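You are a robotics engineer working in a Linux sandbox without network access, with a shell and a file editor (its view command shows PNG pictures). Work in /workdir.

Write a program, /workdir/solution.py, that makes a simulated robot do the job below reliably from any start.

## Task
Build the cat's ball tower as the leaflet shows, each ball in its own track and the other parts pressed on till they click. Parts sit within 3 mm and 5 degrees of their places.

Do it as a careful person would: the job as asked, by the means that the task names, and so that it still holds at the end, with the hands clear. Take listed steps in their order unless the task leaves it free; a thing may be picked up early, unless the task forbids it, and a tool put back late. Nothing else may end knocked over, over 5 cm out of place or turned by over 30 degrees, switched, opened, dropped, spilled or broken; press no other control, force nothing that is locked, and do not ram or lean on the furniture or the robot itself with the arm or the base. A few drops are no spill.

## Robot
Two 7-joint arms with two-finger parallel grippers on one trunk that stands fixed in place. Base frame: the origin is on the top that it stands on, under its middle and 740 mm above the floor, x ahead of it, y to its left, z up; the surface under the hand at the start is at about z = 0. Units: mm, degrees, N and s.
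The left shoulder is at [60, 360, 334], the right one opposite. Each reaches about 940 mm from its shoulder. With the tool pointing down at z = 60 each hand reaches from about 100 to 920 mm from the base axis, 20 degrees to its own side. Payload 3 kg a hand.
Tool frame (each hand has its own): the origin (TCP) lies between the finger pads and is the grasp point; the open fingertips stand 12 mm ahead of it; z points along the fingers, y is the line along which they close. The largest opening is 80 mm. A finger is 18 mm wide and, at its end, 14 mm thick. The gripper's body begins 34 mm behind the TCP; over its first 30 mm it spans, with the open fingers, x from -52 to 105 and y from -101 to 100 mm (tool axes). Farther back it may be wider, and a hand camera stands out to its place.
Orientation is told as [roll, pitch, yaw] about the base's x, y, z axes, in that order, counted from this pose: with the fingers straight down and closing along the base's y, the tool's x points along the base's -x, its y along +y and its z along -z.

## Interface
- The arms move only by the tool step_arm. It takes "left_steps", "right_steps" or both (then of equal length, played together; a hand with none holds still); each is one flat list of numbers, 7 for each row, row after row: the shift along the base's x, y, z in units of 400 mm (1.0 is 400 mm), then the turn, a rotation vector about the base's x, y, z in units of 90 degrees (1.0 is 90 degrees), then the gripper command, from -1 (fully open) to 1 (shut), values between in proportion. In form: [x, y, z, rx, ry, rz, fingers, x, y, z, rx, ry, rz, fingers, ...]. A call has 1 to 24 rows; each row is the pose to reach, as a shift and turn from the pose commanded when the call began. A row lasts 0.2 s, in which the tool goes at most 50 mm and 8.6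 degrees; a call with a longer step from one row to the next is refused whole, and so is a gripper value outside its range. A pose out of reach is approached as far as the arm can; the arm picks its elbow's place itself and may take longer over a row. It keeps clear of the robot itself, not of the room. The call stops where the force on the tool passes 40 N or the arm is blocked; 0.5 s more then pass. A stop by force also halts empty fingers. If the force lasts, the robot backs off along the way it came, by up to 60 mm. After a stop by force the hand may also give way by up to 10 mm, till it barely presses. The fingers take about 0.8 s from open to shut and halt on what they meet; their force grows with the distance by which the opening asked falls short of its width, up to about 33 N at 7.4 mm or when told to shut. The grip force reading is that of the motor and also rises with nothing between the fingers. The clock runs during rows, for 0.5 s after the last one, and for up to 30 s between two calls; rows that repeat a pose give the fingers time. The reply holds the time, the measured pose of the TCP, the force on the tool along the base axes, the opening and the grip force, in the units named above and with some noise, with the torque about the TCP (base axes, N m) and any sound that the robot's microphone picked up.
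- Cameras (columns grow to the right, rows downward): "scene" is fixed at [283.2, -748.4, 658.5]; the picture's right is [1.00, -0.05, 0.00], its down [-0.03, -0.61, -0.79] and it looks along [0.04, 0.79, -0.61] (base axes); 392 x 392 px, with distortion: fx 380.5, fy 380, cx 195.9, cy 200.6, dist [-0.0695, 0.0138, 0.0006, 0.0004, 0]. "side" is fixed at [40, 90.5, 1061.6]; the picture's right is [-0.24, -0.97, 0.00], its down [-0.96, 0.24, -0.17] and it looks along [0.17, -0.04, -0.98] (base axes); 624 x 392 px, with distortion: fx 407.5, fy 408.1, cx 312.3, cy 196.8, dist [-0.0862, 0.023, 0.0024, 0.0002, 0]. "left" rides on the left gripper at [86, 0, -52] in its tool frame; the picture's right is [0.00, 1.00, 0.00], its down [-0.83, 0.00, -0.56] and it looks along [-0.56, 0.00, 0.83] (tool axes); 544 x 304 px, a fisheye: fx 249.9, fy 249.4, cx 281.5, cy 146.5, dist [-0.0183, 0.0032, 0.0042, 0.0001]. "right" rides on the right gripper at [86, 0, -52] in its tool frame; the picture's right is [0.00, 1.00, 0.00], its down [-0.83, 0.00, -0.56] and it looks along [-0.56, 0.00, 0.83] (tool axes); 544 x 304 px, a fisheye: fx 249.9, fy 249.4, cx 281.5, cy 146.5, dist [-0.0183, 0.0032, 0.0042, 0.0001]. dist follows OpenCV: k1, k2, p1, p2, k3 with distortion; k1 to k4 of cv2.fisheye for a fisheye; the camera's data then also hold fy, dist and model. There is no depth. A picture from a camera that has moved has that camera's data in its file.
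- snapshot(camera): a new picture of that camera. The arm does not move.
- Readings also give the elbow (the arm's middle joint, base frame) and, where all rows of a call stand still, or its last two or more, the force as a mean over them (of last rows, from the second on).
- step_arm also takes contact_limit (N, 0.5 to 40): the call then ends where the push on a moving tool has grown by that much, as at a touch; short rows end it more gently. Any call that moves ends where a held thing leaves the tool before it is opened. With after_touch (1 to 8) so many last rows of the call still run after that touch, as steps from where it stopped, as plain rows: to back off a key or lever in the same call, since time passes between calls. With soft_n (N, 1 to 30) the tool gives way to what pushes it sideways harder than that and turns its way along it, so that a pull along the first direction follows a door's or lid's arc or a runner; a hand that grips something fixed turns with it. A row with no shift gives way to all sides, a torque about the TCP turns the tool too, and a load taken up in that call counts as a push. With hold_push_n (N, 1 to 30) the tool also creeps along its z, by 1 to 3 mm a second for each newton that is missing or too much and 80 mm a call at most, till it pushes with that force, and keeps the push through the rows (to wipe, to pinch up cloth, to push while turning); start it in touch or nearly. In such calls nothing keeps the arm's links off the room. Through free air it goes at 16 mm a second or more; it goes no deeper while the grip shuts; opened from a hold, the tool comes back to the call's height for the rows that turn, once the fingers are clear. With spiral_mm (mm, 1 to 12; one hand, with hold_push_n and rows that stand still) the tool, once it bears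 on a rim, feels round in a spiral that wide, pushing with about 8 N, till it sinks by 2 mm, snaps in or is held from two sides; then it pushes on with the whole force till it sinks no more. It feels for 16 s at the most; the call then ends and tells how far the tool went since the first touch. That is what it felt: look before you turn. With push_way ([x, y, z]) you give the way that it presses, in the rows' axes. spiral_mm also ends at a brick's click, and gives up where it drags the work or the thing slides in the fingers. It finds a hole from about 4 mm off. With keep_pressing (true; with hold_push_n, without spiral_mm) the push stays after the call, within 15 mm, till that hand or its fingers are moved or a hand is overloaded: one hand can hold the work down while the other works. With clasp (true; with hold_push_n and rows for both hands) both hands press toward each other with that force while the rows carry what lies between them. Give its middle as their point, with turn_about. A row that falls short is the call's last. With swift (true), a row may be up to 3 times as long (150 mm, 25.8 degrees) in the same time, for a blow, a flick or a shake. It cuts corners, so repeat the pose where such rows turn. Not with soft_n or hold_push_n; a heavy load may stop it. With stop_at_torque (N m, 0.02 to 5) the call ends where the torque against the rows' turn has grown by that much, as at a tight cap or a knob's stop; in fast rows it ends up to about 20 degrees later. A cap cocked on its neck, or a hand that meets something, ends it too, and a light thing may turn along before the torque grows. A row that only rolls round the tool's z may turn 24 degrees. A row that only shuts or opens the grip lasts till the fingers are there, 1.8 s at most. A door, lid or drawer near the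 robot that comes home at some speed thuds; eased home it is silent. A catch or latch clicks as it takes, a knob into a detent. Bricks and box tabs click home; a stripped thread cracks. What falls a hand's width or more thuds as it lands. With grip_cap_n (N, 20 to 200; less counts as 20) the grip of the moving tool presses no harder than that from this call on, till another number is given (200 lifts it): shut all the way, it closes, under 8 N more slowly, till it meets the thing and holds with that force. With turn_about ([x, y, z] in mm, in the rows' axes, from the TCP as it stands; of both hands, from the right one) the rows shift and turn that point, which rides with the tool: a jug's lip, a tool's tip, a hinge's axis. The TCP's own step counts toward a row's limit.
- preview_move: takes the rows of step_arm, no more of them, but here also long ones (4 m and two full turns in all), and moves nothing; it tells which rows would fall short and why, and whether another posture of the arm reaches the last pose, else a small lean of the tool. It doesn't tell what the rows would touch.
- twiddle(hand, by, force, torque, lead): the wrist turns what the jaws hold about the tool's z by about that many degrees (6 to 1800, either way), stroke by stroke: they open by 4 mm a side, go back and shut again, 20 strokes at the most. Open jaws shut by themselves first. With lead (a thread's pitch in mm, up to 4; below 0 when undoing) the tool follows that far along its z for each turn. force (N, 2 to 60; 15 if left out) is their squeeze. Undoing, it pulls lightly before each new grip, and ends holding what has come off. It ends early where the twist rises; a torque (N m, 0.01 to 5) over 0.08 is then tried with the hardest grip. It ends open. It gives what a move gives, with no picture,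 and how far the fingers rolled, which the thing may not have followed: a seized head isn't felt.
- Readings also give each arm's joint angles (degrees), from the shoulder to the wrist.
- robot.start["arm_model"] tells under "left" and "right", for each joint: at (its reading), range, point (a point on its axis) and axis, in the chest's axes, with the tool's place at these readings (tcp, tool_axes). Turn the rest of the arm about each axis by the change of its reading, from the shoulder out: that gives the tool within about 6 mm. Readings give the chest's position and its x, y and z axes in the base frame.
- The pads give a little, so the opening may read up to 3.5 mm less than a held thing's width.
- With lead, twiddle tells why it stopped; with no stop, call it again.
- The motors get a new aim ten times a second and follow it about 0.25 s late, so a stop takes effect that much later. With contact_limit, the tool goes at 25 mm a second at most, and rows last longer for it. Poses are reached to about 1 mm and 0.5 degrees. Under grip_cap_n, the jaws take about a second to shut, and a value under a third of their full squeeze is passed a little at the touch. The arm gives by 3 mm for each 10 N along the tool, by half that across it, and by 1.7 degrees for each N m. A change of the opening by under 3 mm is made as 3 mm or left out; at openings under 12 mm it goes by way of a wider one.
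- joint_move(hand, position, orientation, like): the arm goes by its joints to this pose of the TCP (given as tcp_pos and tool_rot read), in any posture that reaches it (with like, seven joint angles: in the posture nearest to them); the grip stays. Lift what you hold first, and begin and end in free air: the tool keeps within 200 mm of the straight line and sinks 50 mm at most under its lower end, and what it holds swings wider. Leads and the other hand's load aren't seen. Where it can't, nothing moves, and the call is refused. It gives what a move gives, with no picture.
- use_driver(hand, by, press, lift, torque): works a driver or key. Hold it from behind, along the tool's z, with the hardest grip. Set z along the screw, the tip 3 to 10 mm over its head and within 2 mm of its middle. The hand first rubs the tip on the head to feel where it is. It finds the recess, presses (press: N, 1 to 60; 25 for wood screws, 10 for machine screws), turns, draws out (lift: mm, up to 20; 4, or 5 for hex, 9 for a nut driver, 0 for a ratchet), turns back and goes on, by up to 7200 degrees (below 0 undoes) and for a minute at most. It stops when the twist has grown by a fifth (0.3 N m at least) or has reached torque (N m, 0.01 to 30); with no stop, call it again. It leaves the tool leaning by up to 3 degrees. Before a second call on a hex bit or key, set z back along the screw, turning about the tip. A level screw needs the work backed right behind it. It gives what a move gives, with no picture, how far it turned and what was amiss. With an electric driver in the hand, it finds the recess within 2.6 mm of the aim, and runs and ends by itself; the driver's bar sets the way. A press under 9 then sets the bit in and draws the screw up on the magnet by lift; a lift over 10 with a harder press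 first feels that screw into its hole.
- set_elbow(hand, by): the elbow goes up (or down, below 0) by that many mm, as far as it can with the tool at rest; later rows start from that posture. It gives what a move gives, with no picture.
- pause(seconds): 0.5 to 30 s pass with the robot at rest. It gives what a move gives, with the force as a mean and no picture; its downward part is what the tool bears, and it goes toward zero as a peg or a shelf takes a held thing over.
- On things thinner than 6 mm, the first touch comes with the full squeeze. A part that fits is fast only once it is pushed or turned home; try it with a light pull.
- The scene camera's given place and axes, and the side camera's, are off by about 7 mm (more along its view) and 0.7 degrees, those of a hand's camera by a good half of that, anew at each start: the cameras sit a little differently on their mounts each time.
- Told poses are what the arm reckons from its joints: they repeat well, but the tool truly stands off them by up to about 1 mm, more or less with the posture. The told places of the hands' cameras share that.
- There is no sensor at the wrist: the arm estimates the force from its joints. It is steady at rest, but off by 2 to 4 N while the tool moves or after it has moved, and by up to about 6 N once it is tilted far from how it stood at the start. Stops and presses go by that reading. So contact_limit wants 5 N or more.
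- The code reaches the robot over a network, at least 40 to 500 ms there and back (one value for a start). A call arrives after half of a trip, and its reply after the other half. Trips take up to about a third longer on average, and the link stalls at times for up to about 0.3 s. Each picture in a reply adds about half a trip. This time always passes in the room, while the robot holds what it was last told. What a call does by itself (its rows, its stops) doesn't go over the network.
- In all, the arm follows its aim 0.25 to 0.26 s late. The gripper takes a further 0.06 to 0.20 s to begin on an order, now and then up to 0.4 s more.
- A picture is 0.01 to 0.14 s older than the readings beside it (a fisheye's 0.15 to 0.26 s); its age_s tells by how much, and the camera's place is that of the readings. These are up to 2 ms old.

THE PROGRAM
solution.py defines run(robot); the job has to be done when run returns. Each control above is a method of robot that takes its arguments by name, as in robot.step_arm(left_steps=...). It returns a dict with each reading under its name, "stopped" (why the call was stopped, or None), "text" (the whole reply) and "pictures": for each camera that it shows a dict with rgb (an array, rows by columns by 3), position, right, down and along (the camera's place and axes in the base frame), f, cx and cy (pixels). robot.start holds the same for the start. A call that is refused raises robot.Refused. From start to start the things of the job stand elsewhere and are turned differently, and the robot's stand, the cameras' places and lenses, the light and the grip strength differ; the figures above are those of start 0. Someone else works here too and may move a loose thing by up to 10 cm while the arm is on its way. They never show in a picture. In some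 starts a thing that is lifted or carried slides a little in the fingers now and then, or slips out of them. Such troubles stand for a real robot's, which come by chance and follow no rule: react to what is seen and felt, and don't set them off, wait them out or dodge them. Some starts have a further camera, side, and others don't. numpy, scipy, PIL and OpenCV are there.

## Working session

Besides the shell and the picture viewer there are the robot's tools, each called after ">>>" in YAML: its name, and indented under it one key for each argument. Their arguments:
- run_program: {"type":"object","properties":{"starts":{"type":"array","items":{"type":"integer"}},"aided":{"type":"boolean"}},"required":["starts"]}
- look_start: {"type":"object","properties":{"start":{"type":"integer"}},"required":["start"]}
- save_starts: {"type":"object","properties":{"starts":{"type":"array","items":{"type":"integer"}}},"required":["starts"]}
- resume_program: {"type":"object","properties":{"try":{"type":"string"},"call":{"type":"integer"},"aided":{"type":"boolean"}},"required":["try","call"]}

Start 0 reads:
t: 0.0
left_tcp_pos: [554.0, 350.8, 267.6]
left_tool_rot: [0.0, 0.0, 0.0]
left_force: [0.0, 0.0, 0.0]
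left_ft_torque: [0.0, 0.0, 0.0]
left_grip_width: 80.0
left_finger_force: 0.1
left_joint angles: [0.8, -4.5, 0.3, 134.0, 0.0, 50.4, 1.1]
left_elbow: [116.9, 358.9, 656.2]
right_tcp_pos: [589.1, -153.5, 269.4]
right_tool_rot: [0.2, 0.1, -0.2]
right_force: [0.0, 0.0, 0.0]
right_ft_torque: [0.0, 0.0, 0.0]
right_grip_width: 80.0
right_finger_force: 0.1
right_joint angles: [16.2, 7.2, 5.2, 119.1, -0.6, 53.8, 21.9]
right_elbow: [174.8, -319.0, 637.1]
chest position: [-0.0, 0.1, 334.1]
chest axes: [[1.0, 0.0004, 0.0], [-0.0004, 1.0, 0.0], [0.0, 0.0, 1.0]]
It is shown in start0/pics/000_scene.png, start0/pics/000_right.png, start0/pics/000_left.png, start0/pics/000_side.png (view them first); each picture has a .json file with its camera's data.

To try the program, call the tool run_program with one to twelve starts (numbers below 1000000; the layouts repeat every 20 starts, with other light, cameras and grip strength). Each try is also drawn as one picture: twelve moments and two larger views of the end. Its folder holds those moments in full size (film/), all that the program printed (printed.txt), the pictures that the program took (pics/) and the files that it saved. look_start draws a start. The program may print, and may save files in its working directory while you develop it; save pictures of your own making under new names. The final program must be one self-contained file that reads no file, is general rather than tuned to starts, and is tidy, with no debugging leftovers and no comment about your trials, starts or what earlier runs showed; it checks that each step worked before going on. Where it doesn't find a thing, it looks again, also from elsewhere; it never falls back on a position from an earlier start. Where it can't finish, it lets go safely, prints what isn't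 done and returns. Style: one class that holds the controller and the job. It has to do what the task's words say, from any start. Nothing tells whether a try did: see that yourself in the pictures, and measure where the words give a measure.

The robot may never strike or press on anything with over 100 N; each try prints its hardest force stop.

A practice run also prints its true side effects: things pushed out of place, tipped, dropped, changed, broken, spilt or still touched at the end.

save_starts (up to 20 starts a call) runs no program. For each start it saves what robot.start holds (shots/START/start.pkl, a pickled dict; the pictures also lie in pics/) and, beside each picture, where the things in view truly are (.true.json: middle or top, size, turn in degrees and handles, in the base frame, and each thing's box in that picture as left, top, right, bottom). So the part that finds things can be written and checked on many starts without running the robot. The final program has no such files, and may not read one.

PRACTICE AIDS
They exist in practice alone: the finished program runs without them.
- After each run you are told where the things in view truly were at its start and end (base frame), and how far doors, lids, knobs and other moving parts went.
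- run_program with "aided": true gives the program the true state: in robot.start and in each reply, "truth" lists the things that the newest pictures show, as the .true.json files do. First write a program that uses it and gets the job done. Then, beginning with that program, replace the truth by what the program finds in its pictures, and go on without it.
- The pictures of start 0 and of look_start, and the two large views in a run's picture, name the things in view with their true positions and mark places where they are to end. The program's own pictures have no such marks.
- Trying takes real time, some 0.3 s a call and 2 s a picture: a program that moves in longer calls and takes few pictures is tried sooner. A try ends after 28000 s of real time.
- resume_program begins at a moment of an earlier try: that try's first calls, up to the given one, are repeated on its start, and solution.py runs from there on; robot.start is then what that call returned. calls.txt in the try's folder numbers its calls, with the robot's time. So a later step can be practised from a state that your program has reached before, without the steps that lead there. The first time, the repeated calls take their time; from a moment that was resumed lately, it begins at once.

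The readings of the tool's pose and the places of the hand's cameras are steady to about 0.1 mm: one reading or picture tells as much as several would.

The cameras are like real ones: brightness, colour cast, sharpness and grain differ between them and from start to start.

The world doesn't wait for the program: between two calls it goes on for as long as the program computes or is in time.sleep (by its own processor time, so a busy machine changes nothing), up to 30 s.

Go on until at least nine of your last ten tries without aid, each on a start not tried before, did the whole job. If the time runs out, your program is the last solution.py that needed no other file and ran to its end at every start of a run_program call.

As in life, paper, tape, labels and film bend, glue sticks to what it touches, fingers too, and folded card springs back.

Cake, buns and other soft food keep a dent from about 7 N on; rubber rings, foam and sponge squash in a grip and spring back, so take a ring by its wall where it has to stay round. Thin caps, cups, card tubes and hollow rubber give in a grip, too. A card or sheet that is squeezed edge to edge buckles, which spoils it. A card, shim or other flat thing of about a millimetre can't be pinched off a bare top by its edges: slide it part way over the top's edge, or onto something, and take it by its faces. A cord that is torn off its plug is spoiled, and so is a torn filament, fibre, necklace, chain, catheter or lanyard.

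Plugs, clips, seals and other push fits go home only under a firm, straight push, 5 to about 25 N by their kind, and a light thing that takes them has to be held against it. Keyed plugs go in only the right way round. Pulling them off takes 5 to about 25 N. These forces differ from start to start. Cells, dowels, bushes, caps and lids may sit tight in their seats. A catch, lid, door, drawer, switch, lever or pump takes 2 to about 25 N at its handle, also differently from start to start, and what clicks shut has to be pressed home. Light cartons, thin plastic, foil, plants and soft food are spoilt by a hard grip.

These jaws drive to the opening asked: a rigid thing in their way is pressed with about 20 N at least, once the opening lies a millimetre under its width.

```bash
cd /workdir; ls -laR . | head -60; for f in start0/pics/*.json; do echo $f; cat $f; echo; done; nproc; free -g; python3 -c "import cv2, scipy, numpy; print(cv2.__version__, scipy.__version__, numpy.__version__)"
```

```text
.:
total 16
drwxr-xr-x  4 agent agent 4096 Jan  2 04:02 .
drwxr-xr-x 22 root  root  4096 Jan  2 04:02 ..
drwxr-xr-x  2 agent agent 4096 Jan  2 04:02 pics
drwxr-xr-x  3 agent agent 4096 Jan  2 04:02 start0

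./pics:
total 8
drwxr-xr-x 2 agent agent 4096 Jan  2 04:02 .
drwxr-xr-x 4 agent agent 4096 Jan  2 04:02 ..

./start0:
total 12
drwxr-xr-x 3 agent agent 4096 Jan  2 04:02 .
drwxr-xr-x 4 agent agent 4096 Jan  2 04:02 ..
drwxr-xr-x 2 agent agent 4096 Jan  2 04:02 pics

./start0/pics:
total 1144
drwxr-xr-x 2 agent agent   4096 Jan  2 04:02 .
drwxr-xr-x 3 agent agent   4096 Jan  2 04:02 ..
-rw-r--r-- 1 agent agent    268 Jan  1  1970 000_left.json
-rw-r--r-- 1 agent agent 227135 Jan  1  1970 000_left.png
-rw-r--r-- 1 agent agent    267 Jan  1  1970 000_right.json
-rw-r--r-- 1 agent agent 272206 Jan  1  1970 000_right.png
-rw-r--r-- 1 agent agent    273 Jan  1  1970 000_scene.json
-rw-r--r-- 1 agent agent 269586 Jan  1  1970 000_scene.png
-rw-r--r-- 1 agent agent    270 Jan  1  1970 000_side.json
-rw-r--r-- 1 agent agent 370421 Jan  1  1970 000_side.png
start0/pics/000_left.json
{"position": [468.2, 351.1, 319.4], "right": [-0.0011, 1.0, 0.0003], "down": [0.8268, 0.0006, 0.5625], "along": [0.5625, 0.0009, -0.8268], "f": 249.9, "cx": 281.5, "cy": 146.5, "fy": 249.4, "dist": [-0.0183, 0.0032, 0.0042, 0.0001], "model": "fisheye", "age_s": 0.198}
start0/pics/000_right.json
{"position": [501.7, -153.2, 321.8], "right": [0.0031, 1.0, 0.0032], "down": [0.8279, -0.0044, 0.5608], "along": [0.5608, 0.0009, -0.828], "f": 249.9, "cx": 281.5, "cy": 146.5, "fy": 249.4, "dist": [-0.0183, 0.0032, 0.0042, 0.0001], "model": "fisheye", "age_s": 0.22}
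start0/pics/000_scene.json
{"position": [283.2, -748.4, 658.5], "right": [0.9986, -0.0526, 0.0], "down": [-0.0323, -0.6142, -0.7885], "along": [0.0415, 0.7874, -0.615], "f": 380.5, "cx": 195.9, "cy": 200.6, "fy": 380.0, "dist": [-0.0695, 0.0138, 0.0006, 0.0004, 0], "model": "radial", "age_s": 0.051}
start0/pics/000_side.json
{"position": [40.0, 90.5, 1061.6], "right": [-0.2417, -0.9703, 0.0], "down": [-0.9555, 0.238, -0.174], "along": [0.1688, -0.0421, -0.9848], "f": 407.5, "cx": 312.3, "cy": 196.8, "fy": 408.1, "dist": [-0.0862, 0.023, 0.0024, 0.0002, 0], "model": "radial", "age_s": 0.086}
2
               total        used        free      shared  buff/cache   available
Mem:               3           0           3           0           0           3
Swap:              0           0           0
4.12.0 1.16.1 2.3.5
```

View /workdir/start0/pics/000_scene.png

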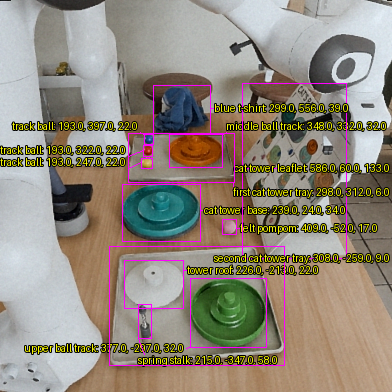

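View /workdir/start0/pics/000_right.png

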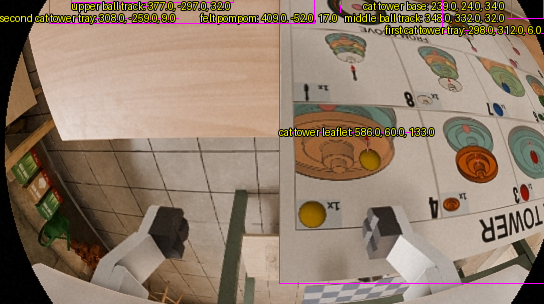

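View /workdir/start0/pics/000_left.png

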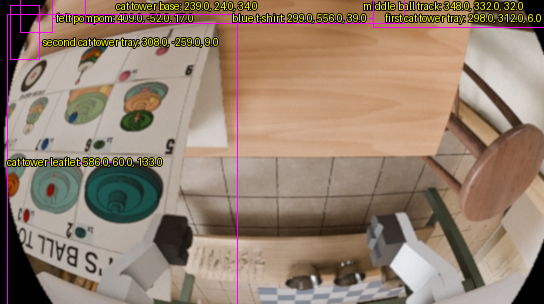

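View /workdir/start0/pics/000_side.png

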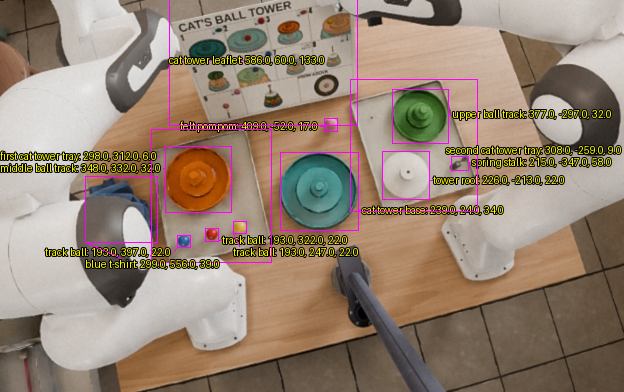

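>>> save_starts:
  starts: [0,1,2,3,4,5,6,7,8,9,10,11,12,13,14,15,16,17,18,19]

```text
shots/0: start.pkl, pics/000_scene.true.json, pics/000_right.true.json, pics/000_left.true.json, pics/000_side.true.json
shots/1: start.pkl, pics/000_scene.true.json, pics/000_right.true.json, pics/000_left.true.json, pics/000_side.true.json
shots/2: start.pkl, pics/000_scene.true.json, pics/000_right.true.json, pics/000_left.true.json, pics/000_side.true.json
shots/3: start.pkl, pics/000_scene.true.json, pics/000_right.true.json, pics/000_left.true.json, pics/000_side.true.json
shots/4: start.pkl, pics/000_scene.true.json, pics/000_right.true.json, pics/000_left.true.json, pics/000_side.true.json
shots/5: start.pkl, pics/000_scene.true.json, pics/000_right.true.json, pics/000_left.true.json, pics/000_side.true.json
shots/6: start.pkl, pics/000_scene.true.json, pics/000_right.true.json, pics/000_left.true.json, pics/000_side.true.json
shots/7: start.pkl, pics/000_scene.true.json, pics/000_right.true.json, pics/000_left.true.json, pics/000_side.true.json
shots/8: start.pkl, pics/000_scene.true.json, pics/000_right.true.json, pics/000_left.true.json, pics/000_side.true.json
shots/9: start.pkl, pics/000_scene.true.json, pics/000_right.true.json, pics/000_left.true.json, pics/000_side.true.json
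shots/10: start.pkl, pics/000_scene.true.json, pics/000_right.true.json, pics/000_left.true.json, pics/000_side.true.json
shots/11: start.pkl, pics/000_scene.true.json, pics/000_right.true.json, pics/000_left.true.json, pics/000_side.true.json
shots/12: start.pkl, pics/000_scene.true.json, pics/000_right.true.json, pics/000_left.true.json, pics/000_side.true.json
shots/13: start.pkl, pics/000_scene.true.json, pics/000_right.true.json, pics/000_left.true.json, pics/000_side.true.json
shots/14: start.pkl, pics/000_scene.true.json, pics/000_right.true.json, pics/000_left.true.json, pics/000_side.true.json
shots/15: start.pkl, pics/000_scene.true.json, pics/000_right.true.json, pics/000_left.true.json, pics/000_side.true.json
shots/16: start.pkl, pics/000_scene.true.json, pics/000_right.true.json, pics/000_left.true.json, pics/000_side.true.json
shots/17: start.pkl, pics/000_scene.true.json, pics/000_right.true.json, pics/000_left.true.json, pics/000_side.true.json
shots/18: start.pkl, pics/000_scene.true.json, pics/000_right.true.json, pics/000_left.true.json, pics/000_side.true.json
shots/19: start.pkl, pics/000_scene.true.json, pics/000_right.true.json, pics/000_left.true.json, pics/000_side.true.json
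```

```bash
cd /workdir; ls shots/0 shots/0/pics; cat shots/0/pics/000_scene.true.json; echo; python3 -c "
import pickle
s=pickle.load(open('shots/0/start.pkl','rb'))
for k,v in s.items():
    if k=='pictures':
        for c,p in v.items(): print(c,{a:(b.shape if a=='rgb' else b) for a,b in p.items()})
    else: print(k,repr(v))
"
```

```text
shots/0:
pics
start.pkl

shots/0/pics:
000_left.json
000_left.png
000_left.true.json
000_right.json
000_right.png
000_right.true.json
000_scene.json
000_scene.png
000_scene.true.json
000_side.json
000_side.png
000_side.true.json
{"time_s": 0.0, "things": [{"name": "cat tower base", "centre": [239.0, 24.0, 34.0], "size": [208.0, 208.0, 68.0], "yaw": 101.0, "tilt": 0, "foot_top_z": [0.0, 68.0], "box": [122, 184, 200, 241]}, {"name": "track ball", "centre": [193.0, 322.0, 22.0], "size": [32.0, 32.0, 32.0], "yaw": -90.0, "tilt": 0, "foot_top_z": [6.0, 38.0], "box": [143, 145, 152, 156]}, {"name": "track ball", "centre": [193.0, 247.0, 22.0], "size": [32.0, 32.0, 32.0], "yaw": -90.0, "tilt": 0, "foot_top_z": [6.0, 38.0], "box": [141, 158, 152, 168]}, {"name": "track ball", "centre": [193.0, 397.0, 22.0], "size": [32.0, 32.0, 32.0], "yaw": -90.0, "tilt": 0, "foot_top_z": [6.0, 38.0], "box": [144, 134, 153, 144]}, {"name": "middle ball track", "centre": [348.0, 332.0, 32.0], "size": [176.0, 176.0, 56.0], "yaw": -90.0, "tilt": 0, "foot_top_z": [4.0, 60.0], "box": [169, 134, 222, 167]}, {"name": "upper ball track", "centre": [377.0, -297.0, 32.0], "size": [152.0, 152.0, 56.0], "yaw": -88.0, "tilt": 0, "foot_top_z": [4.0, 60.0], "box": [190, 278, 266, 347]}, {"name": "tower roof", "centre": [226.0, -213.0, 22.0], "size": [128.0, 128.0, 36.0], "yaw": -88.0, "tilt": 0, "foot_top_z": [4.0, 40.0], "box": [124, 260, 183, 308]}, {"name": "spring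 stalk", "centre": [215.0, -347.0, 58.0], "size": [18.0, 18.0, 103.0], "yaw": -88.0, "tilt": 0, "foot_top_z": [6.0, 109.0], "box": [138, 304, 151, 338]}, {"name": "felt pompom", "centre": [409.0, -52.0, 17.0], "size": [36.0, 36.0, 34.0], "yaw": 160.0, "tilt": 0, "foot_top_z": [0.0, 34.0], "box": [222, 219, 236, 234]}, {"name": "cat tower leaflet", "centre": [586.0, 60.0, 133.0], "size": [420.0, 193.0, 265.0], "yaw": -91.0, "tilt": 0, "foot_top_z": [0.0, 265.0], "box": [242, 83, 346, 258]}, {"name": "first cat tower tray", "centre": [298.0, 312.0, 6.0], "size": [270.0, 320.0, 12.0], "yaw": -90.0, "tilt": 0, "foot_top_z": [0.0, 12.0], "box": [128, 133, 234, 182]}, {"name": "blue t-shirt", "centre": [299.0, 556.0, 39.0], "corners": [[225.0, 612.0, 4.0], [236.0, 463.0, 15.0], [395.0, 529.0, 7.0], [388.0, 622.0, 28.0]], "top_z": 137.0, "own_corners": [[303.0, 478.0, 7.0], [272.0, 561.0, 2.0], [398.0, 575.0, 1.0], [227.0, 499.0, 3.0]], "lies_open": 0.15, "neck": [374.0, 616.0, 7.0], "box": [153, 85, 210, 133]}, {"name": "second cat tower tray", "centre": [308.0, -259.0, 9.0], "size": [270.0, 320.0, 18.0], "yaw": -88.0, "tilt": 0, "foot_top_z": [0.0, 18.0], "box": [109, 246, 284, 365]}]}
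stopped None
text 't: 0.0\nleft_tcp_pos: [554.0, 350.8, 267.6]\nleft_tool_rot: [0.0, 0.0, 0.0]\nleft_force: [0.0, 0.0, 0.0]\nleft_ft_torque: [0.0, 0.0, 0.0]\nleft_grip_width: 80.0\nleft_finger_force: 0.1\nleft_joint angles: [0.8, -4.5, 0.3, 134.0, 0.0, 50.4, 1.1]\nleft_elbow: [116.9, 358.9, 656.2]\nright_tcp_pos: [589.1, -153.5, 269.4]\nright_tool_rot: [0.2, 0.1, -0.2]\nright_force: [0.0, 0.0, 0.0]\nright_ft_torque: [0.0, 0.0, 0.0]\nright_grip_width: 80.0\nright_finger_force: 0.1\nright_joint angles: [16.2, 7.2, 5.2, 119.1, -0.6, 53.8, 21.9]\nright_elbow: [174.8, -319.0, 637.1]\nchest position: [-0.0, 0.1, 334.1]\nchest axes: [[1.0, 0.0004, 0.0], [-0.0004, 1.0, 0.0], [0.0, 0.0, 1.0]]'
t 0.0
left_tcp_pos [554.0, 350.8, 267.6]
left_tool_rot [0.0, 0.0, 0.0]
left_force [0.0, 0.0, 0.0]
left_ft_torque [0.0, 0.0, 0.0]
left_grip_width 80.0
left_finger_force 0.1
left_joint angles [0.8, -4.5, 0.3, 134.0, 0.0, 50.4, 1.1]
left_elbow [116.9, 358.9, 656.2]
right_tcp_pos [589.1, -153.5, 269.4]
right_tool_rot [0.2, 0.1, -0.2]
right_force [0.0, 0.0, 0.0]
right_ft_torque [0.0, 0.0, 0.0]
right_grip_width 80.0
right_finger_force 0.1
right_joint angles [16.2, 7.2, 5.2, 119.1, -0.6, 53.8, 21.9]
right_elbow [174.8, -319.0, 637.1]
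chest position [-0.0, 0.1, 334.1]
chest axes [[1.0, 0.0004, 0.0], [-0.0004, 1.0, 0.0], [0.0, 0.0, 1.0]]
scene {'position': array([ 283.2, -748.4,  658.5]), 'right': array([ 0.9986, -0.0526,  0.    ]), 'down': array([-0.0323, -0.6142, -0.7885]), 'along': array([ 0.0415,  0.7874, -0.615 ]), 'f': 380.5, 'cx': 195.9, 'cy': 200.6, 'fy': 380.0, 'dist': array([-0.0695,  0.0138,  0.0006,  0.0004,  0.    ]), 'model': 'radial', 'age_s': 0.051, 'rgb': (392, 392, 3)}
right {'position': array([ 501.7, -153.2,  321.8]), 'right': array([0.0031, 1.    , 0.0032]), 'down': array([ 0.8279, -0.0044,  0.5608]), 'along': array([ 0.5608,  0.0009, -0.828 ]), 'f': 249.9, 'cx': 281.5, 'cy': 146.5, 'fy': 249.4, 'dist': array([-0.0183,  0.0032,  0.0042,  0.0001]), 'model': 'fisheye', 'age_s': 0.22, 'rgb': (304, 544, 3)}
left {'position': array([468.2, 351.1, 319.4]), 'right': array([-1.1e-03,  1.0e+00,  3.0e-04]), 'down': array([8.268e-01, 6.000e-04, 5.625e-01]), 'along': array([ 0.5625,  0.0009, -0.8268]), 'f': 249.9, 'cx': 281.5, 'cy': 146.5, 'fy': 249.4, 'dist': array([-0.0183,  0.0032,  0.0042,  0.0001]), 'model': 'fisheye', 'age_s': 0.198, 'rgb': (304, 544, 3)}
side {'position': array([  40. ,   90.5, 1061.6]), 'right': array([-0.2417, -0.9703,  0.    ]), 'down': array([-0.9555,  0.238 , -0.174 ]), 'along': array([ 0.1688, -0.0421, -0.9848]), 'f': 407.5, 'cx': 312.3, 'cy': 196.8, 'fy': 408.1, 'dist': array([-0.0862,  0.023 ,  0.0024,  0.0002,  0.    ]), 'model': 'radial', 'age_s': 0.086, 'rgb': (392, 624, 3)}
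arm_model {'left': {'at': [0.78, -4.49, 0.32, 134.04, 0.03, 50.42, 1.1], 'range': [[-164.0, 164.0], [-99.0, 99.0], [-164.0, 164.0], [6.0, 174.0], [-164.0, 164.0], [-33.0, 179.0], [-209.0, 119.0]], 'point': [[60.0, 360.0, 0.0], [60.0, 360.0, 0.0], [35.3, 360.3, 315.1], [117.5, 358.8, 321.5], [466.1, 352.2, 140.6], [466.1, 352.2, 140.6], [554.1, 350.5, 33.7]], 'axis': [[0.0, 0.0, -1.0], [0.0135, 0.9999, 0.0], [0.0783, -0.0011, -0.9969], [0.0191, 0.9998, 0.0004], [-0.771, 0.0145, 0.6367], [0.0188, 0.9998, 0.0001], [-0.0005, 0.0, 1.0]], 'slides': [False, False, False, False, False, False, False], 'tcp': [554.2, 350.5, -66.3], 'tool_axes': [[-1.0, -0.0004, -0.0005], [-0.0004, 1.0, 0.0], [0.0005, 0.0, -1.0]]}, 'right': {'at': [16.16, 7.23, 5.23, 119.06, -0.6, 53.77, 21.91], 'range': [[-164.0, 164.0], [-99.0, 99.0], [-164.0, 164.0], [6.0, 174.0], [-164.0, 164.0], [-33.0, 179.0], [-209.0, 119.0]], 'point': [[60.0, -360.0, 0.0], [60.0, -360.0, 0.0], [98.2, -348.9, 313.5], [174.4, -319.0, 303.2], [507.5, -186.8, 142.6], [507.5, -186.8, 142.6], [589.1, -154.0, 35.5]], 'axis': [[0.0, 0.0, 1.0], [-0.2783, 0.9605, 0.0], [0.1209, 0.035, 0.992], [-0.3641, 0.9313, 0.0115], [0.7485, 0.2999, -0.5914], [-0.3698, 0.9291, 0.0031], [-0.0017, 0.0027, -1.0]], 'slides': [False, False, False, False, False, False, False], 'tcp': [589.0, -153.7, -64.5], 'tool_axes': [[-1.0, 0.0035, 0.0017], [0.0035, 1.0, 0.0027], [-0.0017, 0.0027, -1.0]]}}
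```

```bash
cd /workdir; cat > show.py <<'E'
import json,pickle,glob
for i in range(20):
    s=pickle.load(open(f'shots/{i}/start.pkl','rb'))
    print('==',i,list(s['pictures']),s['left_tcp_pos'],s['right_tcp_pos'],s['left_tool_rot'],s['right_tool_rot'],s['chest position'],s['pictures']['scene']['position'], s['pictures']['scene']['rgb'].shape, s['pictures']['side']['position'] if 'side' in s['pictures'] else '')
    seen={}
    for f in glob.glob(f'shots/{i}/pics/*.true.json'):
        for t in json.load(open(f))['things']:
            seen[(t['name'],tuple(t.get('centre',())))]=t
    for k,t in sorted(seen.items()):
        print('   ',t['name'],t.get('centre'),t.get('size'),t.get('yaw'),t.get('tilt'))
E
python3 show.py
```

```text
== 0 ['scene', 'right', 'left', 'side'] [554.0, 350.8, 267.6] [589.1, -153.5, 269.4] [0.0, 0.0, 0.0] [0.2, 0.1, -0.2] [-0.0, 0.1, 334.1] [ 283.2 -748.4  658.5] (392, 392, 3) [  40.    90.5 1061.6]
    blue t-shirt [299.0, 556.0, 39.0] None None None
    cat tower base [239.0, 24.0, 34.0] [208.0, 208.0, 68.0] 101.0 0
    cat tower leaflet [586.0, 60.0, 133.0] [420.0, 193.0, 265.0] -91.0 0
    felt pompom [409.0, -52.0, 17.0] [36.0, 36.0, 34.0] 160.0 0
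    first cat tower tray [298.0, 312.0, 6.0] [270.0, 320.0, 12.0] -90.0 0
    middle ball track [348.0, 332.0, 32.0] [176.0, 176.0, 56.0] -90.0 0
    second cat tower tray [308.0, -259.0, 9.0] [270.0, 320.0, 18.0] -88.0 0
    spring stalk [215.0, -347.0, 58.0] [18.0, 18.0, 103.0] -88.0 0
    tower roof [226.0, -213.0, 22.0] [128.0, 128.0, 36.0] -88.0 0
    track ball [193.0, 247.0, 22.0] [32.0, 32.0, 32.0] -90.0 0
    track ball [193.0, 322.0, 22.0] [32.0, 32.0, 32.0] -90.0 0
    track ball [193.0, 397.0, 22.0] [32.0, 32.0, 32.0] -90.0 0
    upper ball track [377.0, -297.0, 32.0] [152.0, 152.0, 56.0] -88.0 0
== 1 ['scene', 'right', 'left', 'side'] [517.0, 215.8, 311.6] [597.1, -206.4, 303.4] [0.0, 0.0, -0.1] [0.0, 0.0, 0.0] [0.1, -0.1, 334.0] [ 106.  -760.5  753. ] (392, 392, 3) [242.4 688.  752.7]
    blue t-shirt [399.0, 505.0, 39.0] None None None
    cat tower base [365.0, -33.0, 34.0] [208.0, 208.0, 68.0] -87.0 0
    cat tower leaflet [685.0, -30.0, 133.0] [420.0, 193.0, 265.0] -91.0 0
    felt pompom [530.0, -114.0, 17.0] [36.0, 36.0, 34.0] 11.0 0
    first cat tower tray [398.0, 249.0, 6.0] [270.0, 320.0, 12.0] -95.0 0
    middle ball track [450.0, 265.0, 32.0] [176.0, 176.0, 56.0] -95.0 0
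    second cat tower tray [400.0, -344.0, 9.0] [270.0, 320.0, 18.0] -88.0 0
    spring stalk [308.0, -433.0, 58.0] [18.0, 18.0, 103.0] -88.0 0
    tower roof [318.0, -299.0, 22.0] [128.0, 128.0, 36.0] -88.0 0
    track ball [288.0, 193.0, 22.0] [32.0, 32.0, 32.0] -95.0 0
    track ball [295.0, 268.0, 22.0] [32.0, 32.0, 32.0] -95.0 0
    track ball [301.0, 343.0, 22.0] [32.0, 32.0, 32.0] -95.0 0
    upper ball track [469.0, -381.0, 32.0] [152.0, 152.0, 56.0] -88.0 0
== 2 ['scene', 'right', 'left', 'side'] [519.8, 153.0, 303.0] [518.0, -258.3, 315.1] [0.0, 0.0, 0.0] [0.0, 0.0, 0.0] [-0.1, 0.0, 333.9] [1059.1 -582.4 1103.9] (392, 392, 3) [  37.2 -931.7  444.2]
    blue t-shirt [399.0, 455.0, 39.0] None None None
    cat tower base [392.0, -75.0, 34.0] [208.0, 208.0, 68.0] -172.0 0
    cat tower leaflet [688.0, -83.0, 133.0] [420.0, 193.0, 265.0] -91.0 0
    felt pompom [518.0, -271.0, 21.0] [36.0, 36.0, 34.0] 34.0 0
    first cat tower tray [392.0, 220.0, 6.0] [270.0, 320.0, 12.0] -91.0 0
    middle ball track [442.0, 239.0, 32.0] [176.0, 176.0, 56.0] -91.0 0
    second cat tower tray [395.0, -370.0, 9.0] [270.0, 320.0, 18.0] -86.0 0
    spring stalk [307.0, -461.0, 58.0] [18.0, 18.0, 103.0] -86.0 0
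    tower roof [312.0, -328.0, 22.0] [128.0, 128.0, 36.0] -86.0 0
    track ball [286.0, 157.0, 22.0] [32.0, 32.0, 32.0] -91.0 0
    track ball [287.0, 232.0, 22.0] [32.0, 32.0, 32.0] -91.0 0
    track ball [288.0, 307.0, 22.0] [32.0, 32.0, 32.0] -91.0 0
    upper ball track [466.0, -405.0, 32.0] [152.0, 152.0, 56.0] -86.0 0
== 3 ['scene', 'right', 'left', 'side'] [557.5, 47.3, 314.9] [496.5, -308.3, 332.0] [0.0, 0.0, 0.1] [0.0, 0.1, 0.0] [-0.0, 0.1, 334.1] [ 255.2 -859.3  758.2] (392, 392, 3) [  58.2   81.7 1097.1]
    cat tower base [353.0, -83.0, 34.0] [208.0, 208.0, 68.0] 91.0 0
    cat tower leaflet [638.0, -49.0, 133.0] [420.0, 193.0, 265.0] -90.0 0
    felt pompom [479.0, -304.0, 21.0] [36.0, 36.0, 34.0] -104.0 0
    first cat tower tray [341.0, 210.0, 6.0] [270.0, 320.0, 12.0] -85.0 0
    middle ball track [389.0, 234.0, 32.0] [176.0, 176.0, 56.0] -85.0 0
    second cat tower tray [350.0, -413.0, 9.0] [270.0, 320.0, 18.0] -84.0 0
    spring stalk [264.0, -507.0, 58.0] [18.0, 18.0, 103.0] -84.0 0
    tower roof [265.0, -373.0, 22.0] [128.0, 128.0, 36.0] -84.0 0
    track ball [229.0, 286.0, 22.0] [32.0, 32.0, 32.0] -85.0 0
    track ball [235.0, 211.0, 22.0] [32.0, 32.0, 32.0] -85.0 0
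    track ball [242.0, 136.0, 22.0] [32.0, 32.0, 32.0] -85.0 0
    upper ball track [422.0, -445.0, 32.0] [152.0, 152.0, 56.0] -84.0 0
== 4 ['scene', 'right', 'left', 'side'] [460.8, 337.4, 290.3] [528.2, -116.5, 354.0] [0.0, 0.1, 0.1] [0.0, 0.0, 0.0] [0.0, 0.1, 334.1] [ 41.  740.3 689.6] (392, 392, 3) [  508.2 -1052.2   878.8]
    blue t-shirt [299.0, 556.0, 39.0] None None None
    cat tower base [273.0, 0.0, 34.0] [208.0, 208.0, 68.0] 163.0 0
    cat tower leaflet [592.0, 21.0, 133.0] [420.0, 193.0, 265.0] -90.0 0
    felt pompom [452.0, 45.0, 17.0] [36.0, 36.0, 34.0] -175.0 0
    first cat tower tray [303.0, 295.0, 6.0] [270.0, 320.0, 12.0] -92.0 0
    middle ball track [353.0, 313.0, 32.0] [176.0, 176.0, 56.0] -92.0 0
    spring stalk [198.0, -392.0, 58.0] [18.0, 18.0, 103.0] -92.0 0
    tower roof [218.0, -260.0, 22.0] [128.0, 128.0, 36.0] -92.0 0
    track ball [196.0, 233.0, 22.0] [32.0, 32.0, 32.0] -92.0 0
    track ball [198.0, 308.0, 22.0] [32.0, 32.0, 32.0] -92.0 0
    track ball [200.0, 383.0, 22.0] [32.0, 32.0, 32.0] -92.0 0
    upper ball track [363.0, -352.0, 32.0] [152.0, 152.0, 56.0] -92.0 0
== 5 ['scene', 'right', 'left', 'side'] [595.6, 183.3, 259.0] [524.6, -287.1, 331.3] [0.0, 0.0, 0.0] [0.0, -0.1, -0.1] [-0.0, -0.0, 334.0] [ 286.2 -943.1 1065.8] (392, 392, 3) [  50.8 -157.5 1061.7]
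    cat tower base [272.0, -30.0, 34.0] [208.0, 208.0, 68.0] -87.0 0
    cat tower leaflet [587.0, -8.0, 133.0] [420.0, 193.0, 265.0] -89.0 0
    felt pompom [272.0, -181.0, 17.0] [36.0, 36.0, 34.0] 1.0 1
    first cat tower tray [294.0, 250.0, 6.0] [270.0, 320.0, 12.0] -91.0 0
    middle ball track [344.0, 270.0, 32.0] [176.0, 176.0, 56.0] -91.0 0
    second cat tower tray [296.0, -332.0, 9.0] [270.0, 320.0, 18.0] -85.0 0
    spring stalk [210.0, -425.0, 58.0] [18.0, 18.0, 103.0] -85.0 0
    tower roof [212.0, -291.0, 22.0] [128.0, 128.0, 36.0] -85.0 0
    track ball [188.0, 187.0, 22.0] [32.0, 32.0, 32.0] -91.0 0
    track ball [189.0, 262.0, 22.0] [32.0, 32.0, 32.0] -91.0 0
    track ball [190.0, 337.0, 22.0] [32.0, 32.0, 32.0] -91.0 0
    upper ball track [368.0, -365.0, 32.0] [152.0, 152.0, 56.0] -85.0 0
== 6 ['scene', 'right', 'left', 'side'] [629.9, 264.3, 328.9] [521.1, -249.3, 298.5] [0.0, 0.0, 0.0] [0.0, 0.0, 0.0] [-0.0, -0.1, 333.8] [182.2 721.3 678.3] (392, 392, 3) [  44.2 -895.6  366.5]
    cat tower base [268.0, -45.0, 34.0] [208.0, 208.0, 68.0] 160.0 0
    cat tower leaflet [635.0, -40.0, 133.0] [420.0, 193.0, 265.0] -90.0 0
    felt pompom [421.0, -233.0, 21.0] [36.0, 36.0, 34.0] -81.0 0
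    first cat tower tray [349.0, 258.0, 6.0] [270.0, 320.0, 12.0] -95.0 0
    middle ball track [400.0, 274.0, 32.0] [176.0, 176.0, 56.0] -95.0 0
    second cat tower tray [350.0, -335.0, 9.0] [270.0, 320.0, 18.0] -90.0 0
    spring stalk [255.0, -420.0, 58.0] [18.0, 18.0, 103.0] -90.0 0
    tower roof [270.0, -287.0, 22.0] [128.0, 128.0, 36.0] -90.0 0
    track ball [238.0, 203.0, 22.0] [32.0, 32.0, 32.0] -95.0 0
    track ball [245.0, 278.0, 22.0] [32.0, 32.0, 32.0] -95.0 0
    track ball [252.0, 353.0, 22.0] [32.0, 32.0, 32.0] -95.0 0
    upper ball track [418.0, -375.0, 32.0] [152.0, 152.0, 56.0] -90.0 0
== 7 ['scene', 'right', 'left', 'side'] [511.1, 229.0, 252.9] [487.9, -194.2, 251.6] [0.0, 0.0, 0.0] [0.0, 0.0, 0.0] [-0.1, -0.1, 333.9] [1038.5 -153.   756.9] (392, 392, 3) [  33.5   56.7 1074.1]
    blue t-shirt [399.0, 555.0, 39.0] None None None
    cat tower base [370.0, 10.0, 34.0] [208.0, 208.0, 68.0] -90.0 0
    cat tower leaflet [684.0, -27.0, 133.0] [420.0, 193.0, 265.0] -90.0 0
    felt pompom [463.0, -137.0, 17.0] [36.0, 36.0, 34.0] -146.0 0
    first cat tower tray [393.0, 268.0, 6.0] [270.0, 320.0, 12.0] -91.0 0
    middle ball track [444.0, 287.0, 32.0] [176.0, 176.0, 56.0] -91.0 0
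    second cat tower tray [399.0, -319.0, 9.0] [270.0, 320.0, 18.0] -92.0 0
    spring stalk [301.0, -401.0, 58.0] [18.0, 18.0, 103.0] -92.0 0
    tower roof [320.0, -269.0, 22.0] [128.0, 128.0, 36.0] -92.0 0
    track ball [287.0, 205.0, 22.0] [32.0, 32.0, 32.0] -91.0 0
    track ball [289.0, 280.0, 22.0] [32.0, 32.0, 32.0] -91.0 0
    track ball [290.0, 355.0, 22.0] [32.0, 32.0, 32.0] -91.0 0
    upper ball track [466.0, -361.0, 32.0] [152.0, 152.0, 56.0] -92.0 0
== 8 ['scene', 'right', 'left', 'side'] [603.6, 262.8, 276.3] [555.1, -213.5, 279.5] [0.0, 0.0, 0.0] [0.0, 0.0, 0.0] [-0.1, -0.1, 333.8] [ 827.9  571.5 1216.1] (392, 392, 3) [ 104.1  -32.6 1092.6]
    blue t-shirt [399.0, 555.0, 39.0] None None None
    cat tower base [393.0, 11.0, 34.0] [208.0, 208.0, 68.0] 93.0 0
    cat tower leaflet [686.0, 0.0, 133.0] [420.0, 193.0, 265.0] -90.0 0
    felt pompom [432.0, -200.0, 21.0] [36.0, 36.0, 34.0] 43.0 0
    first cat tower tray [396.0, 298.0, 6.0] [270.0, 320.0, 12.0] -97.0 0
    middle ball track [448.0, 312.0, 32.0] [176.0, 176.0, 56.0] -97.0 0
    second cat tower tray [395.0, -276.0, 9.0] [270.0, 320.0, 18.0] -94.0 0
    spring stalk [294.0, -354.0, 58.0] [18.0, 18.0, 103.0] -94.0 0
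    tower roof [319.0, -222.0, 22.0] [128.0, 128.0, 36.0] -94.0 0
    track ball [284.0, 245.0, 22.0] [32.0, 32.0, 32.0] -97.0 0
    track ball [293.0, 320.0, 22.0] [32.0, 32.0, 32.0] -97.0 0
    track ball [301.0, 394.0, 22.0] [32.0, 32.0, 32.0] -97.0 0
    upper ball track [460.0, -321.0, 32.0] [152.0, 152.0, 56.0] -94.0 0
== 9 ['scene', 'right', 'left', 'side'] [508.5, 230.6, 333.3] [533.4, -131.8, 308.0] [0.0, 0.1, 0.1] [0.0, 0.0, 0.1] [-0.2, -0.0, 333.9] [  -7.6 -784.4  634.4] (392, 392, 3) [1073.7 -326.7  634.2]
    cat tower base [326.0, 21.0, 34.0] [208.0, 208.0, 68.0] 89.0 0
    cat tower leaflet [665.0, -86.0, 133.0] [420.0, 193.0, 265.0] -87.0 0
    felt pompom [488.0, -87.0, 17.0] [36.0, 36.0, 34.0] 102.0 0
    first cat tower tray [394.0, 301.0, 6.0] [270.0, 320.0, 12.0] -87.0 0
    middle ball track [443.0, 323.0, 32.0] [176.0, 176.0, 56.0] -87.0 0
    second cat tower tray [369.0, -327.0, 9.0] [270.0, 320.0, 18.0] -85.0 0
    spring stalk [282.0, -420.0, 58.0] [18.0, 18.0, 103.0] -85.0 0
    tower roof [285.0, -286.0, 22.0] [128.0, 128.0, 36.0] -85.0 0
    track ball [285.0, 380.0, 22.0] [32.0, 32.0, 32.0] -87.0 0
    track ball [289.0, 305.0, 22.0] [32.0, 32.0, 32.0] -87.0 0
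    track ball [293.0, 230.0, 22.0] [32.0, 32.0, 32.0] -87.0 0
    upper ball track [440.0, -361.0, 32.0] [152.0, 152.0, 56.0] -85.0 0
== 10 ['scene', 'right', 'left', 'side'] [519.6, 208.7, 296.5] [562.4, -276.8, 313.6] [0.0, 0.0, 0.0] [0.0, 0.0, 0.0] [0.1, 0.0, 334.0] [ 199.6 -740.2  798.8] (392, 392, 3) [ 75.6 649.3 798.5]
    blue t-shirt [349.0, 505.0, 39.0] None None None
    cat tower base [324.0, -37.0, 34.0] [208.0, 208.0, 68.0] 12.0 0
    cat tower leaflet [635.0, -40.0, 133.0] [420.0, 193.0, 265.0] -90.0 0
    felt pompom [425.0, -220.0, 21.0] [36.0, 36.0, 34.0] 126.0 0
    first cat tower tray [342.0, 271.0, 6.0] [270.0, 320.0, 12.0] -89.0 0
    middle ball track [391.0, 292.0, 32.0] [176.0, 176.0, 56.0] -89.0 0
    second cat tower tray [351.0, -331.0, 9.0] [270.0, 320.0, 18.0] -85.0 0
    spring stalk [263.0, -424.0, 58.0] [18.0, 18.0, 103.0] -85.0 0
    tower roof [267.0, -290.0, 22.0] [128.0, 128.0, 36.0] -85.0 0
    track ball [236.0, 355.0, 22.0] [32.0, 32.0, 32.0] -89.0 0
    track ball [237.0, 205.0, 22.0] [32.0, 32.0, 32.0] -89.0 0
    track ball [237.0, 280.0, 22.0] [32.0, 32.0, 32.0] -89.0 0
    upper ball track [422.0, -365.0, 32.0] [152.0, 152.0, 56.0] -85.0 0
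== 11 ['scene', 'right', 'left', 'side'] [457.9, 289.5, 309.0] [623.9, -246.1, 285.8] [0.0, 0.0, 0.0] [0.0, 0.0, 0.0] [-0.3, -0.0, 334.0] [102.3 774.3 643.3] (392, 392, 3) [ 196.9 -783.9  643.5]
    blue t-shirt [349.0, 555.0, 39.0] None None None
    cat tower base [345.0, 14.0, 34.0] [208.0, 208.0, 68.0] 91.0 0
    cat tower leaflet [635.0, -73.0, 133.0] [420.0, 193.0, 265.0] -91.0 0
    felt pompom [379.0, -209.0, 21.0] [36.0, 36.0, 34.0] -73.0 0
    first cat tower tray [334.0, 302.0, 6.0] [270.0, 320.0, 12.0] -86.0 0
    middle ball track [382.0, 325.0, 32.0] [176.0, 176.0, 56.0] -86.0 0
    second cat tower tray [341.0, -290.0, 9.0] [270.0, 320.0, 18.0] -92.0 0
    spring stalk [243.0, -372.0, 58.0] [18.0, 18.0, 103.0] -92.0 0
    tower roof [262.0, -239.0, 22.0] [128.0, 128.0, 36.0] -92.0 0
    track ball [223.0, 379.0, 22.0] [32.0, 32.0, 32.0] -86.0 0
    track ball [228.0, 304.0, 22.0] [32.0, 32.0, 32.0] -86.0 0
    track ball [234.0, 229.0, 22.0] [32.0, 32.0, 32.0] -86.0 0
    upper ball track [408.0, -332.0, 32.0] [152.0, 152.0, 56.0] -92.0 0
== 12 ['scene', 'right', 'left', 'side'] [504.6, 160.7, 349.0] [510.4, -230.9, 298.1] [0.0, 0.0, 0.0] [0.0, 0.0, 0.0] [0.2, -0.1, 333.8] [332.1 683.8 752.4] (392, 392, 3) [  55.6  -45.6 1092.3]
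    cat tower base [252.0, -35.0, 34.0] [208.0, 208.0, 68.0] -165.0 0
    cat tower leaflet [595.0, -60.0, 133.0] [420.0, 193.0, 265.0] -90.0 0
    felt pompom [363.0, -228.0, 21.0] [36.0, 36.0, 34.0] 117.0 0
    first cat tower tray [311.0, 260.0, 6.0] [270.0, 320.0, 12.0] -91.0 0
    middle ball track [361.0, 279.0, 32.0] [176.0, 176.0, 56.0] -91.0 0
    second cat tower tray [298.0, -322.0, 9.0] [270.0, 320.0, 18.0] -90.0 0
    spring stalk [203.0, -407.0, 58.0] [18.0, 18.0, 103.0] -90.0 0
    tower roof [218.0, -274.0, 22.0] [128.0, 128.0, 36.0] -90.0 0
    track ball [204.0, 197.0, 22.0] [32.0, 32.0, 32.0] -91.0 0
    track ball [206.0, 272.0, 22.0] [32.0, 32.0, 32.0] -91.0 0
    track ball [207.0, 347.0, 22.0] [32.0, 32.0, 32.0] -91.0 0
    upper ball track [366.0, -363.0, 32.0] [152.0, 152.0, 56.0] -90.0 0
== 13 ['scene', 'right', 'left', 'side'] [507.2, 307.6, 302.6] [581.3, -145.8, 316.4] [0.0, 0.0, 0.0] [0.3, 0.1, -0.3] [0.1, 0.0, 334.0] [ -14.8 -828.5  653.1] (392, 392, 3) [-88.2 968.1 868.9]
    blue t-shirt [399.0, 505.0, 39.0] None None None
    cat tower base [315.0, -35.0, 34.0] [208.0, 208.0, 68.0] -72.0 0
    cat tower leaflet [692.0, -37.0, 133.0] [420.0, 193.0, 265.0] -90.0 0
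    felt pompom [498.0, 76.0, 17.0] [36.0, 36.0, 34.0] 108.0 0
    first cat tower tray [394.0, 261.0, 6.0] [270.0, 320.0, 12.0] -88.0 0
    middle ball track [444.0, 282.0, 32.0] [176.0, 176.0, 56.0] -88.0 0
    second cat tower tray [390.0, -373.0, 9.0] [270.0, 320.0, 18.0] -97.0 0
    spring stalk [286.0, -446.0, 58.0] [18.0, 18.0, 103.0] -97.0 0
    tower roof [317.0, -315.0, 22.0] [128.0, 128.0, 36.0] -97.0 0
    track ball [287.0, 343.0, 22.0] [32.0, 32.0, 32.0] -88.0 0
    track ball [289.0, 268.0, 22.0] [32.0, 32.0, 32.0] -88.0 0
    track ball [291.0, 193.0, 22.0] [32.0, 32.0, 32.0] -88.0 0
    upper ball track [453.0, -421.0, 32.0] [152.0, 152.0, 56.0] -97.0 0
== 14 ['scene', 'right', 'left', 'side'] [555.1, 72.6, 262.6] [559.4, -414.9, 330.3] [0.0, 0.0, 0.0] [0.0, 0.0, 0.0] [0.1, 0.1, 333.8] [ 436.7 -773.8  774.2] (392, 392, 3) [ -407.5 -1183.9  1248.2]
    cat tower base [315.0, -90.0, 34.0] [208.0, 208.0, 68.0] -7.0 0
    cat tower leaflet [636.0, -72.0, 133.0] [420.0, 193.0, 265.0] -87.0 0
    felt pompom [383.0, -249.0, 21.0] [36.0, 36.0, 34.0] 151.0 0
    first cat tower tray [335.0, 216.0, 6.0] [270.0, 320.0, 12.0] -90.0 0
    middle ball track [385.0, 236.0, 32.0] [176.0, 176.0, 56.0] -90.0 0
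    second cat tower tray [344.0, -365.0, 9.0] [270.0, 320.0, 18.0] -88.0 0
    spring stalk [253.0, -453.0, 58.0] [18.0, 18.0, 103.0] -88.0 0
    tower roof [263.0, -320.0, 22.0] [128.0, 128.0, 36.0] -88.0 0
    track ball [229.0, 152.0, 22.0] [32.0, 32.0, 32.0] -90.0 0
    track ball [230.0, 227.0, 22.0] [32.0, 32.0, 32.0] -90.0 0
    track ball [230.0, 302.0, 22.0] [32.0, 32.0, 32.0] -90.0 0
    upper ball track [414.0, -402.0, 32.0] [152.0, 152.0, 56.0] -88.0 0
== 15 ['scene', 'right', 'left', 'side'] [629.0, 216.9, 333.8] [587.1, -192.3, 268.9] [0.0, 0.0, 0.0] [0.0, 0.0, 0.1] [0.0, -0.0, 333.8] [ 270.  -957.9 1021.1] (392, 392, 3) [  98.2  126.5 1065. ]
    cat tower base [376.0, -15.0, 34.0] [208.0, 208.0, 68.0] -98.0 0
    cat tower leaflet [688.0, -67.0, 133.0] [420.0, 193.0, 265.0] -89.0 0
    felt pompom [431.0, -193.0, 21.0] [36.0, 36.0, 34.0] 12.0 0
    first cat tower tray [387.0, 273.0, 6.0] [270.0, 320.0, 12.0] -83.0 0
    middle ball track [434.0, 299.0, 32.0] [176.0, 176.0, 56.0] -83.0 0
    second cat tower tray [395.0, -293.0, 9.0] [270.0, 320.0, 18.0] -89.0 0
    spring stalk [301.0, -379.0, 58.0] [18.0, 18.0, 103.0] -89.0 0
    tower roof [315.0, -245.0, 22.0] [128.0, 128.0, 36.0] -89.0 0
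    track ball [273.0, 345.0, 22.0] [32.0, 32.0, 32.0] -83.0 0
    track ball [281.0, 271.0, 22.0] [32.0, 32.0, 32.0] -83.0 0
    track ball [290.0, 196.0, 22.0] [32.0, 32.0, 32.0] -83.0 0
    upper ball track [463.0, -332.0, 32.0] [152.0, 152.0, 56.0] -89.0 0
== 16 ['scene', 'right', 'left', 'side'] [455.8, 255.5, 332.2] [542.4, -181.7, 329.0] [0.0, 0.0, 0.0] [0.0, 0.1, 0.1] [0.0, 0.0, 334.1] [ 269.7 -674.   909.1] (392, 392, 3) [  73.    37.6 1104.8]
    blue t-shirt [399.0, 506.0, 39.0] None None None
    cat tower base [365.0, -30.0, 34.0] [208.0, 208.0, 68.0] -92.0 0
    cat tower leaflet [672.0, 32.0, 133.0] [420.0, 193.0, 265.0] -94.0 0
    felt pompom [519.0, -37.0, 17.0] [36.0, 36.0, 34.0] -99.0 0
    first cat tower tray [384.0, 261.0, 6.0] [270.0, 320.0, 12.0] -90.0 0
    middle ball track [434.0, 281.0, 32.0] [176.0, 176.0, 56.0] -90.0 0
    second cat tower tray [390.0, -366.0, 9.0] [270.0, 320.0, 18.0] -85.0 0
    spring stalk [303.0, -460.0, 58.0] [18.0, 18.0, 103.0] -85.0 0
    tower roof [306.0, -326.0, 22.0] [128.0, 128.0, 36.0] -85.0 0
    track ball [279.0, 270.0, 22.0] [32.0, 32.0, 32.0] -90.0 0
    track ball [279.0, 345.0, 22.0] [32.0, 32.0, 32.0] -90.0 0
    track ball [280.0, 195.0, 22.0] [32.0, 32.0, 32.0] -90.0 0
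    upper ball track [461.0, -400.0, 32.0] [152.0, 152.0, 56.0] -85.0 0
== 17 ['scene', 'right', 'left', 'side'] [562.2, 262.2, 352.0] [566.4, -238.4, 318.5] [0.0, 0.0, 0.1] [0.0, 0.0, 0.0] [0.1, 0.1, 334.2] [257.  748.1 643.2] (392, 392, 3) [  11.3 -779.6  680.6]
    blue t-shirt [349.0, 506.0, 39.0] None None None
    cat tower base [288.0, -42.0, 34.0] [208.0, 208.0, 68.0] -62.0 0
    cat tower leaflet [634.0, -9.0, 133.0] [420.0, 193.0, 265.0] -88.0 0
    felt pompom [489.0, -65.0, 17.0] [36.0, 36.0, 34.0] 143.0 0
    first cat tower tray [355.0, 252.0, 6.0] [270.0, 320.0, 12.0] -90.0 0
    middle ball track [405.0, 271.0, 32.0] [176.0, 176.0, 56.0] -90.0 0
    second cat tower tray [341.0, -342.0, 9.0] [270.0, 320.0, 18.0] -92.0 0
    spring stalk [243.0, -425.0, 58.0] [18.0, 18.0, 103.0] -92.0 0
    tower roof [262.0, -292.0, 22.0] [128.0, 128.0, 36.0] -92.0 0
    track ball [250.0, 187.0, 22.0] [32.0, 32.0, 32.0] -90.0 0
    track ball [250.0, 262.0, 22.0] [32.0, 32.0, 32.0] -90.0 0
    track ball [251.0, 337.0, 22.0] [32.0, 32.0, 32.0] -90.0 0
    upper ball track [407.0, -384.0, 32.0] [152.0, 152.0, 56.0] -92.0 0
== 18 ['scene', 'right', 'left', 'side'] [592.7, 213.4, 277.0] [535.9, -288.8, 332.2] [0.0, 0.0, 0.0] [-0.1, 0.0, 0.0] [-0.0, 0.0, 333.9] [-9.210e+01 -5.000e-01  8.869e+02] (392, 392, 3) [ 754.5  789.8 1543.6]
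    blue t-shirt [349.0, 505.0, 39.0] None None None
    cat tower base [316.0, -16.0, 34.0] [208.0, 208.0, 68.0] -90.0 0
    cat tower leaflet [635.0, -80.0, 133.0] [420.0, 193.0, 265.0] -91.0 0
    felt pompom [476.0, -183.0, 17.0] [36.0, 36.0, 34.0] -101.0 1
    first cat tower tray [338.0, 243.0, 6.0] [270.0, 320.0, 12.0] -90.0 0
    middle ball track [388.0, 263.0, 32.0] [176.0, 176.0, 56.0] -90.0 0
    second cat tower tray [343.0, -333.0, 9.0] [270.0, 320.0, 18.0] -91.0 0
    spring stalk [246.0, -416.0, 58.0] [18.0, 18.0, 103.0] -91.0 0
    tower roof [264.0, -283.0, 22.0] [128.0, 128.0, 36.0] -91.0 0
    track ball [233.0, 178.0, 22.0] [32.0, 32.0, 32.0] -90.0 0
    track ball [233.0, 253.0, 22.0] [32.0, 32.0, 32.0] -90.0 0
    track ball [233.0, 328.0, 22.0] [32.0, 32.0, 32.0] -90.0 0
    upper ball track [410.0, -374.0, 32.0] [152.0, 152.0, 56.0] -91.0 0
== 19 ['scene', 'right', 'left', 'side'] [622.6, 148.1, 317.9] [564.0, -280.2, 271.7] [0.0, 0.0, 0.0] [0.0, 0.0, 0.0] [0.0, 0.1, 334.0] [494.9 991.5 871.9] (392, 392, 3) [ 113.1 -116.5 1079.4]
    cat tower base [276.0, -32.0, 34.0] [208.0, 208.0, 68.0] -164.0 0
    cat tower leaflet [642.0, -24.0, 133.0] [420.0, 193.0, 265.0] -89.0 0
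    felt pompom [427.0, -243.0, 21.0] [36.0, 36.0, 34.0] 99.0 0
    first cat tower tray [360.0, 249.0, 6.0] [270.0, 320.0, 12.0] -90.0 0
    middle ball track [410.0, 269.0, 32.0] [176.0, 176.0, 56.0] -90.0 0
    second cat tower tray [346.0, -341.0, 9.0] [270.0, 320.0, 18.0] -94.0 0
    spring stalk [245.0, -419.0, 58.0] [18.0, 18.0, 103.0] -94.0 0
    tower roof [270.0, -287.0, 22.0] [128.0, 128.0, 36.0] -94.0 0
    track ball [255.0, 183.0, 22.0] [32.0, 32.0, 32.0] -90.0 0
    track ball [255.0, 258.0, 22.0] [32.0, 32.0, 32.0] -90.0 0
    track ball [255.0, 333.0, 22.0] [32.0, 32.0, 32.0] -90.0 0
    upper ball track [411.0, -386.0, 32.0] [152.0, 152.0, 56.0] -94.0 0
```

```bash
cd /workdir; mkdir -p v; cat > mont.py <<'E'
import pickle,numpy as np,cv2,sys
def mont(ims,cols,scale=1):
    h=max(i.shape[0] for i in ims); w=max(i.shape[1] for i in ims)
    rows=(len(ims)+cols-1)//cols
    M=np.zeros((rows*h,cols*w,3),np.uint8)
    for k,i in enumerate(ims):
        M[(k//cols)*h:(k//cols)*h+i.shape[0],(k%cols)*w:(k%cols)*w+i.shape[1]]=i
    if scale!=1: M=cv2.resize(M,None,fx=scale,fy=scale,interpolation=cv2.INTER_CUBIC)
    return M
if __name__=='__main__':
    S=[pickle.load(open(f'shots/{i}/start.pkl','rb')) for i in range(20)]
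    for cam,cols in (('scene',5),('side',3),('left',4),('right',4)):
        ims=[]
        for i,s in enumerate(S):
            im=s['pictures'][cam]['rgb'][:,:,::-1].copy()
            cv2.putText(im,str(i),(5,20),0,0.7,(0,255,255),2)
            ims.append(im)
        if cam=='side':
            cv2.imwrite(f'v/all_{cam}a.png',mont(ims[:12],cols));cv2.imwrite(f'v/all_{cam}b.png',mont(ims[12:],cols))
        else: cv2.imwrite(f'v/all_{cam}.png',mont(ims,cols))
E
python3 mont.py
```

```text
(no output)
```

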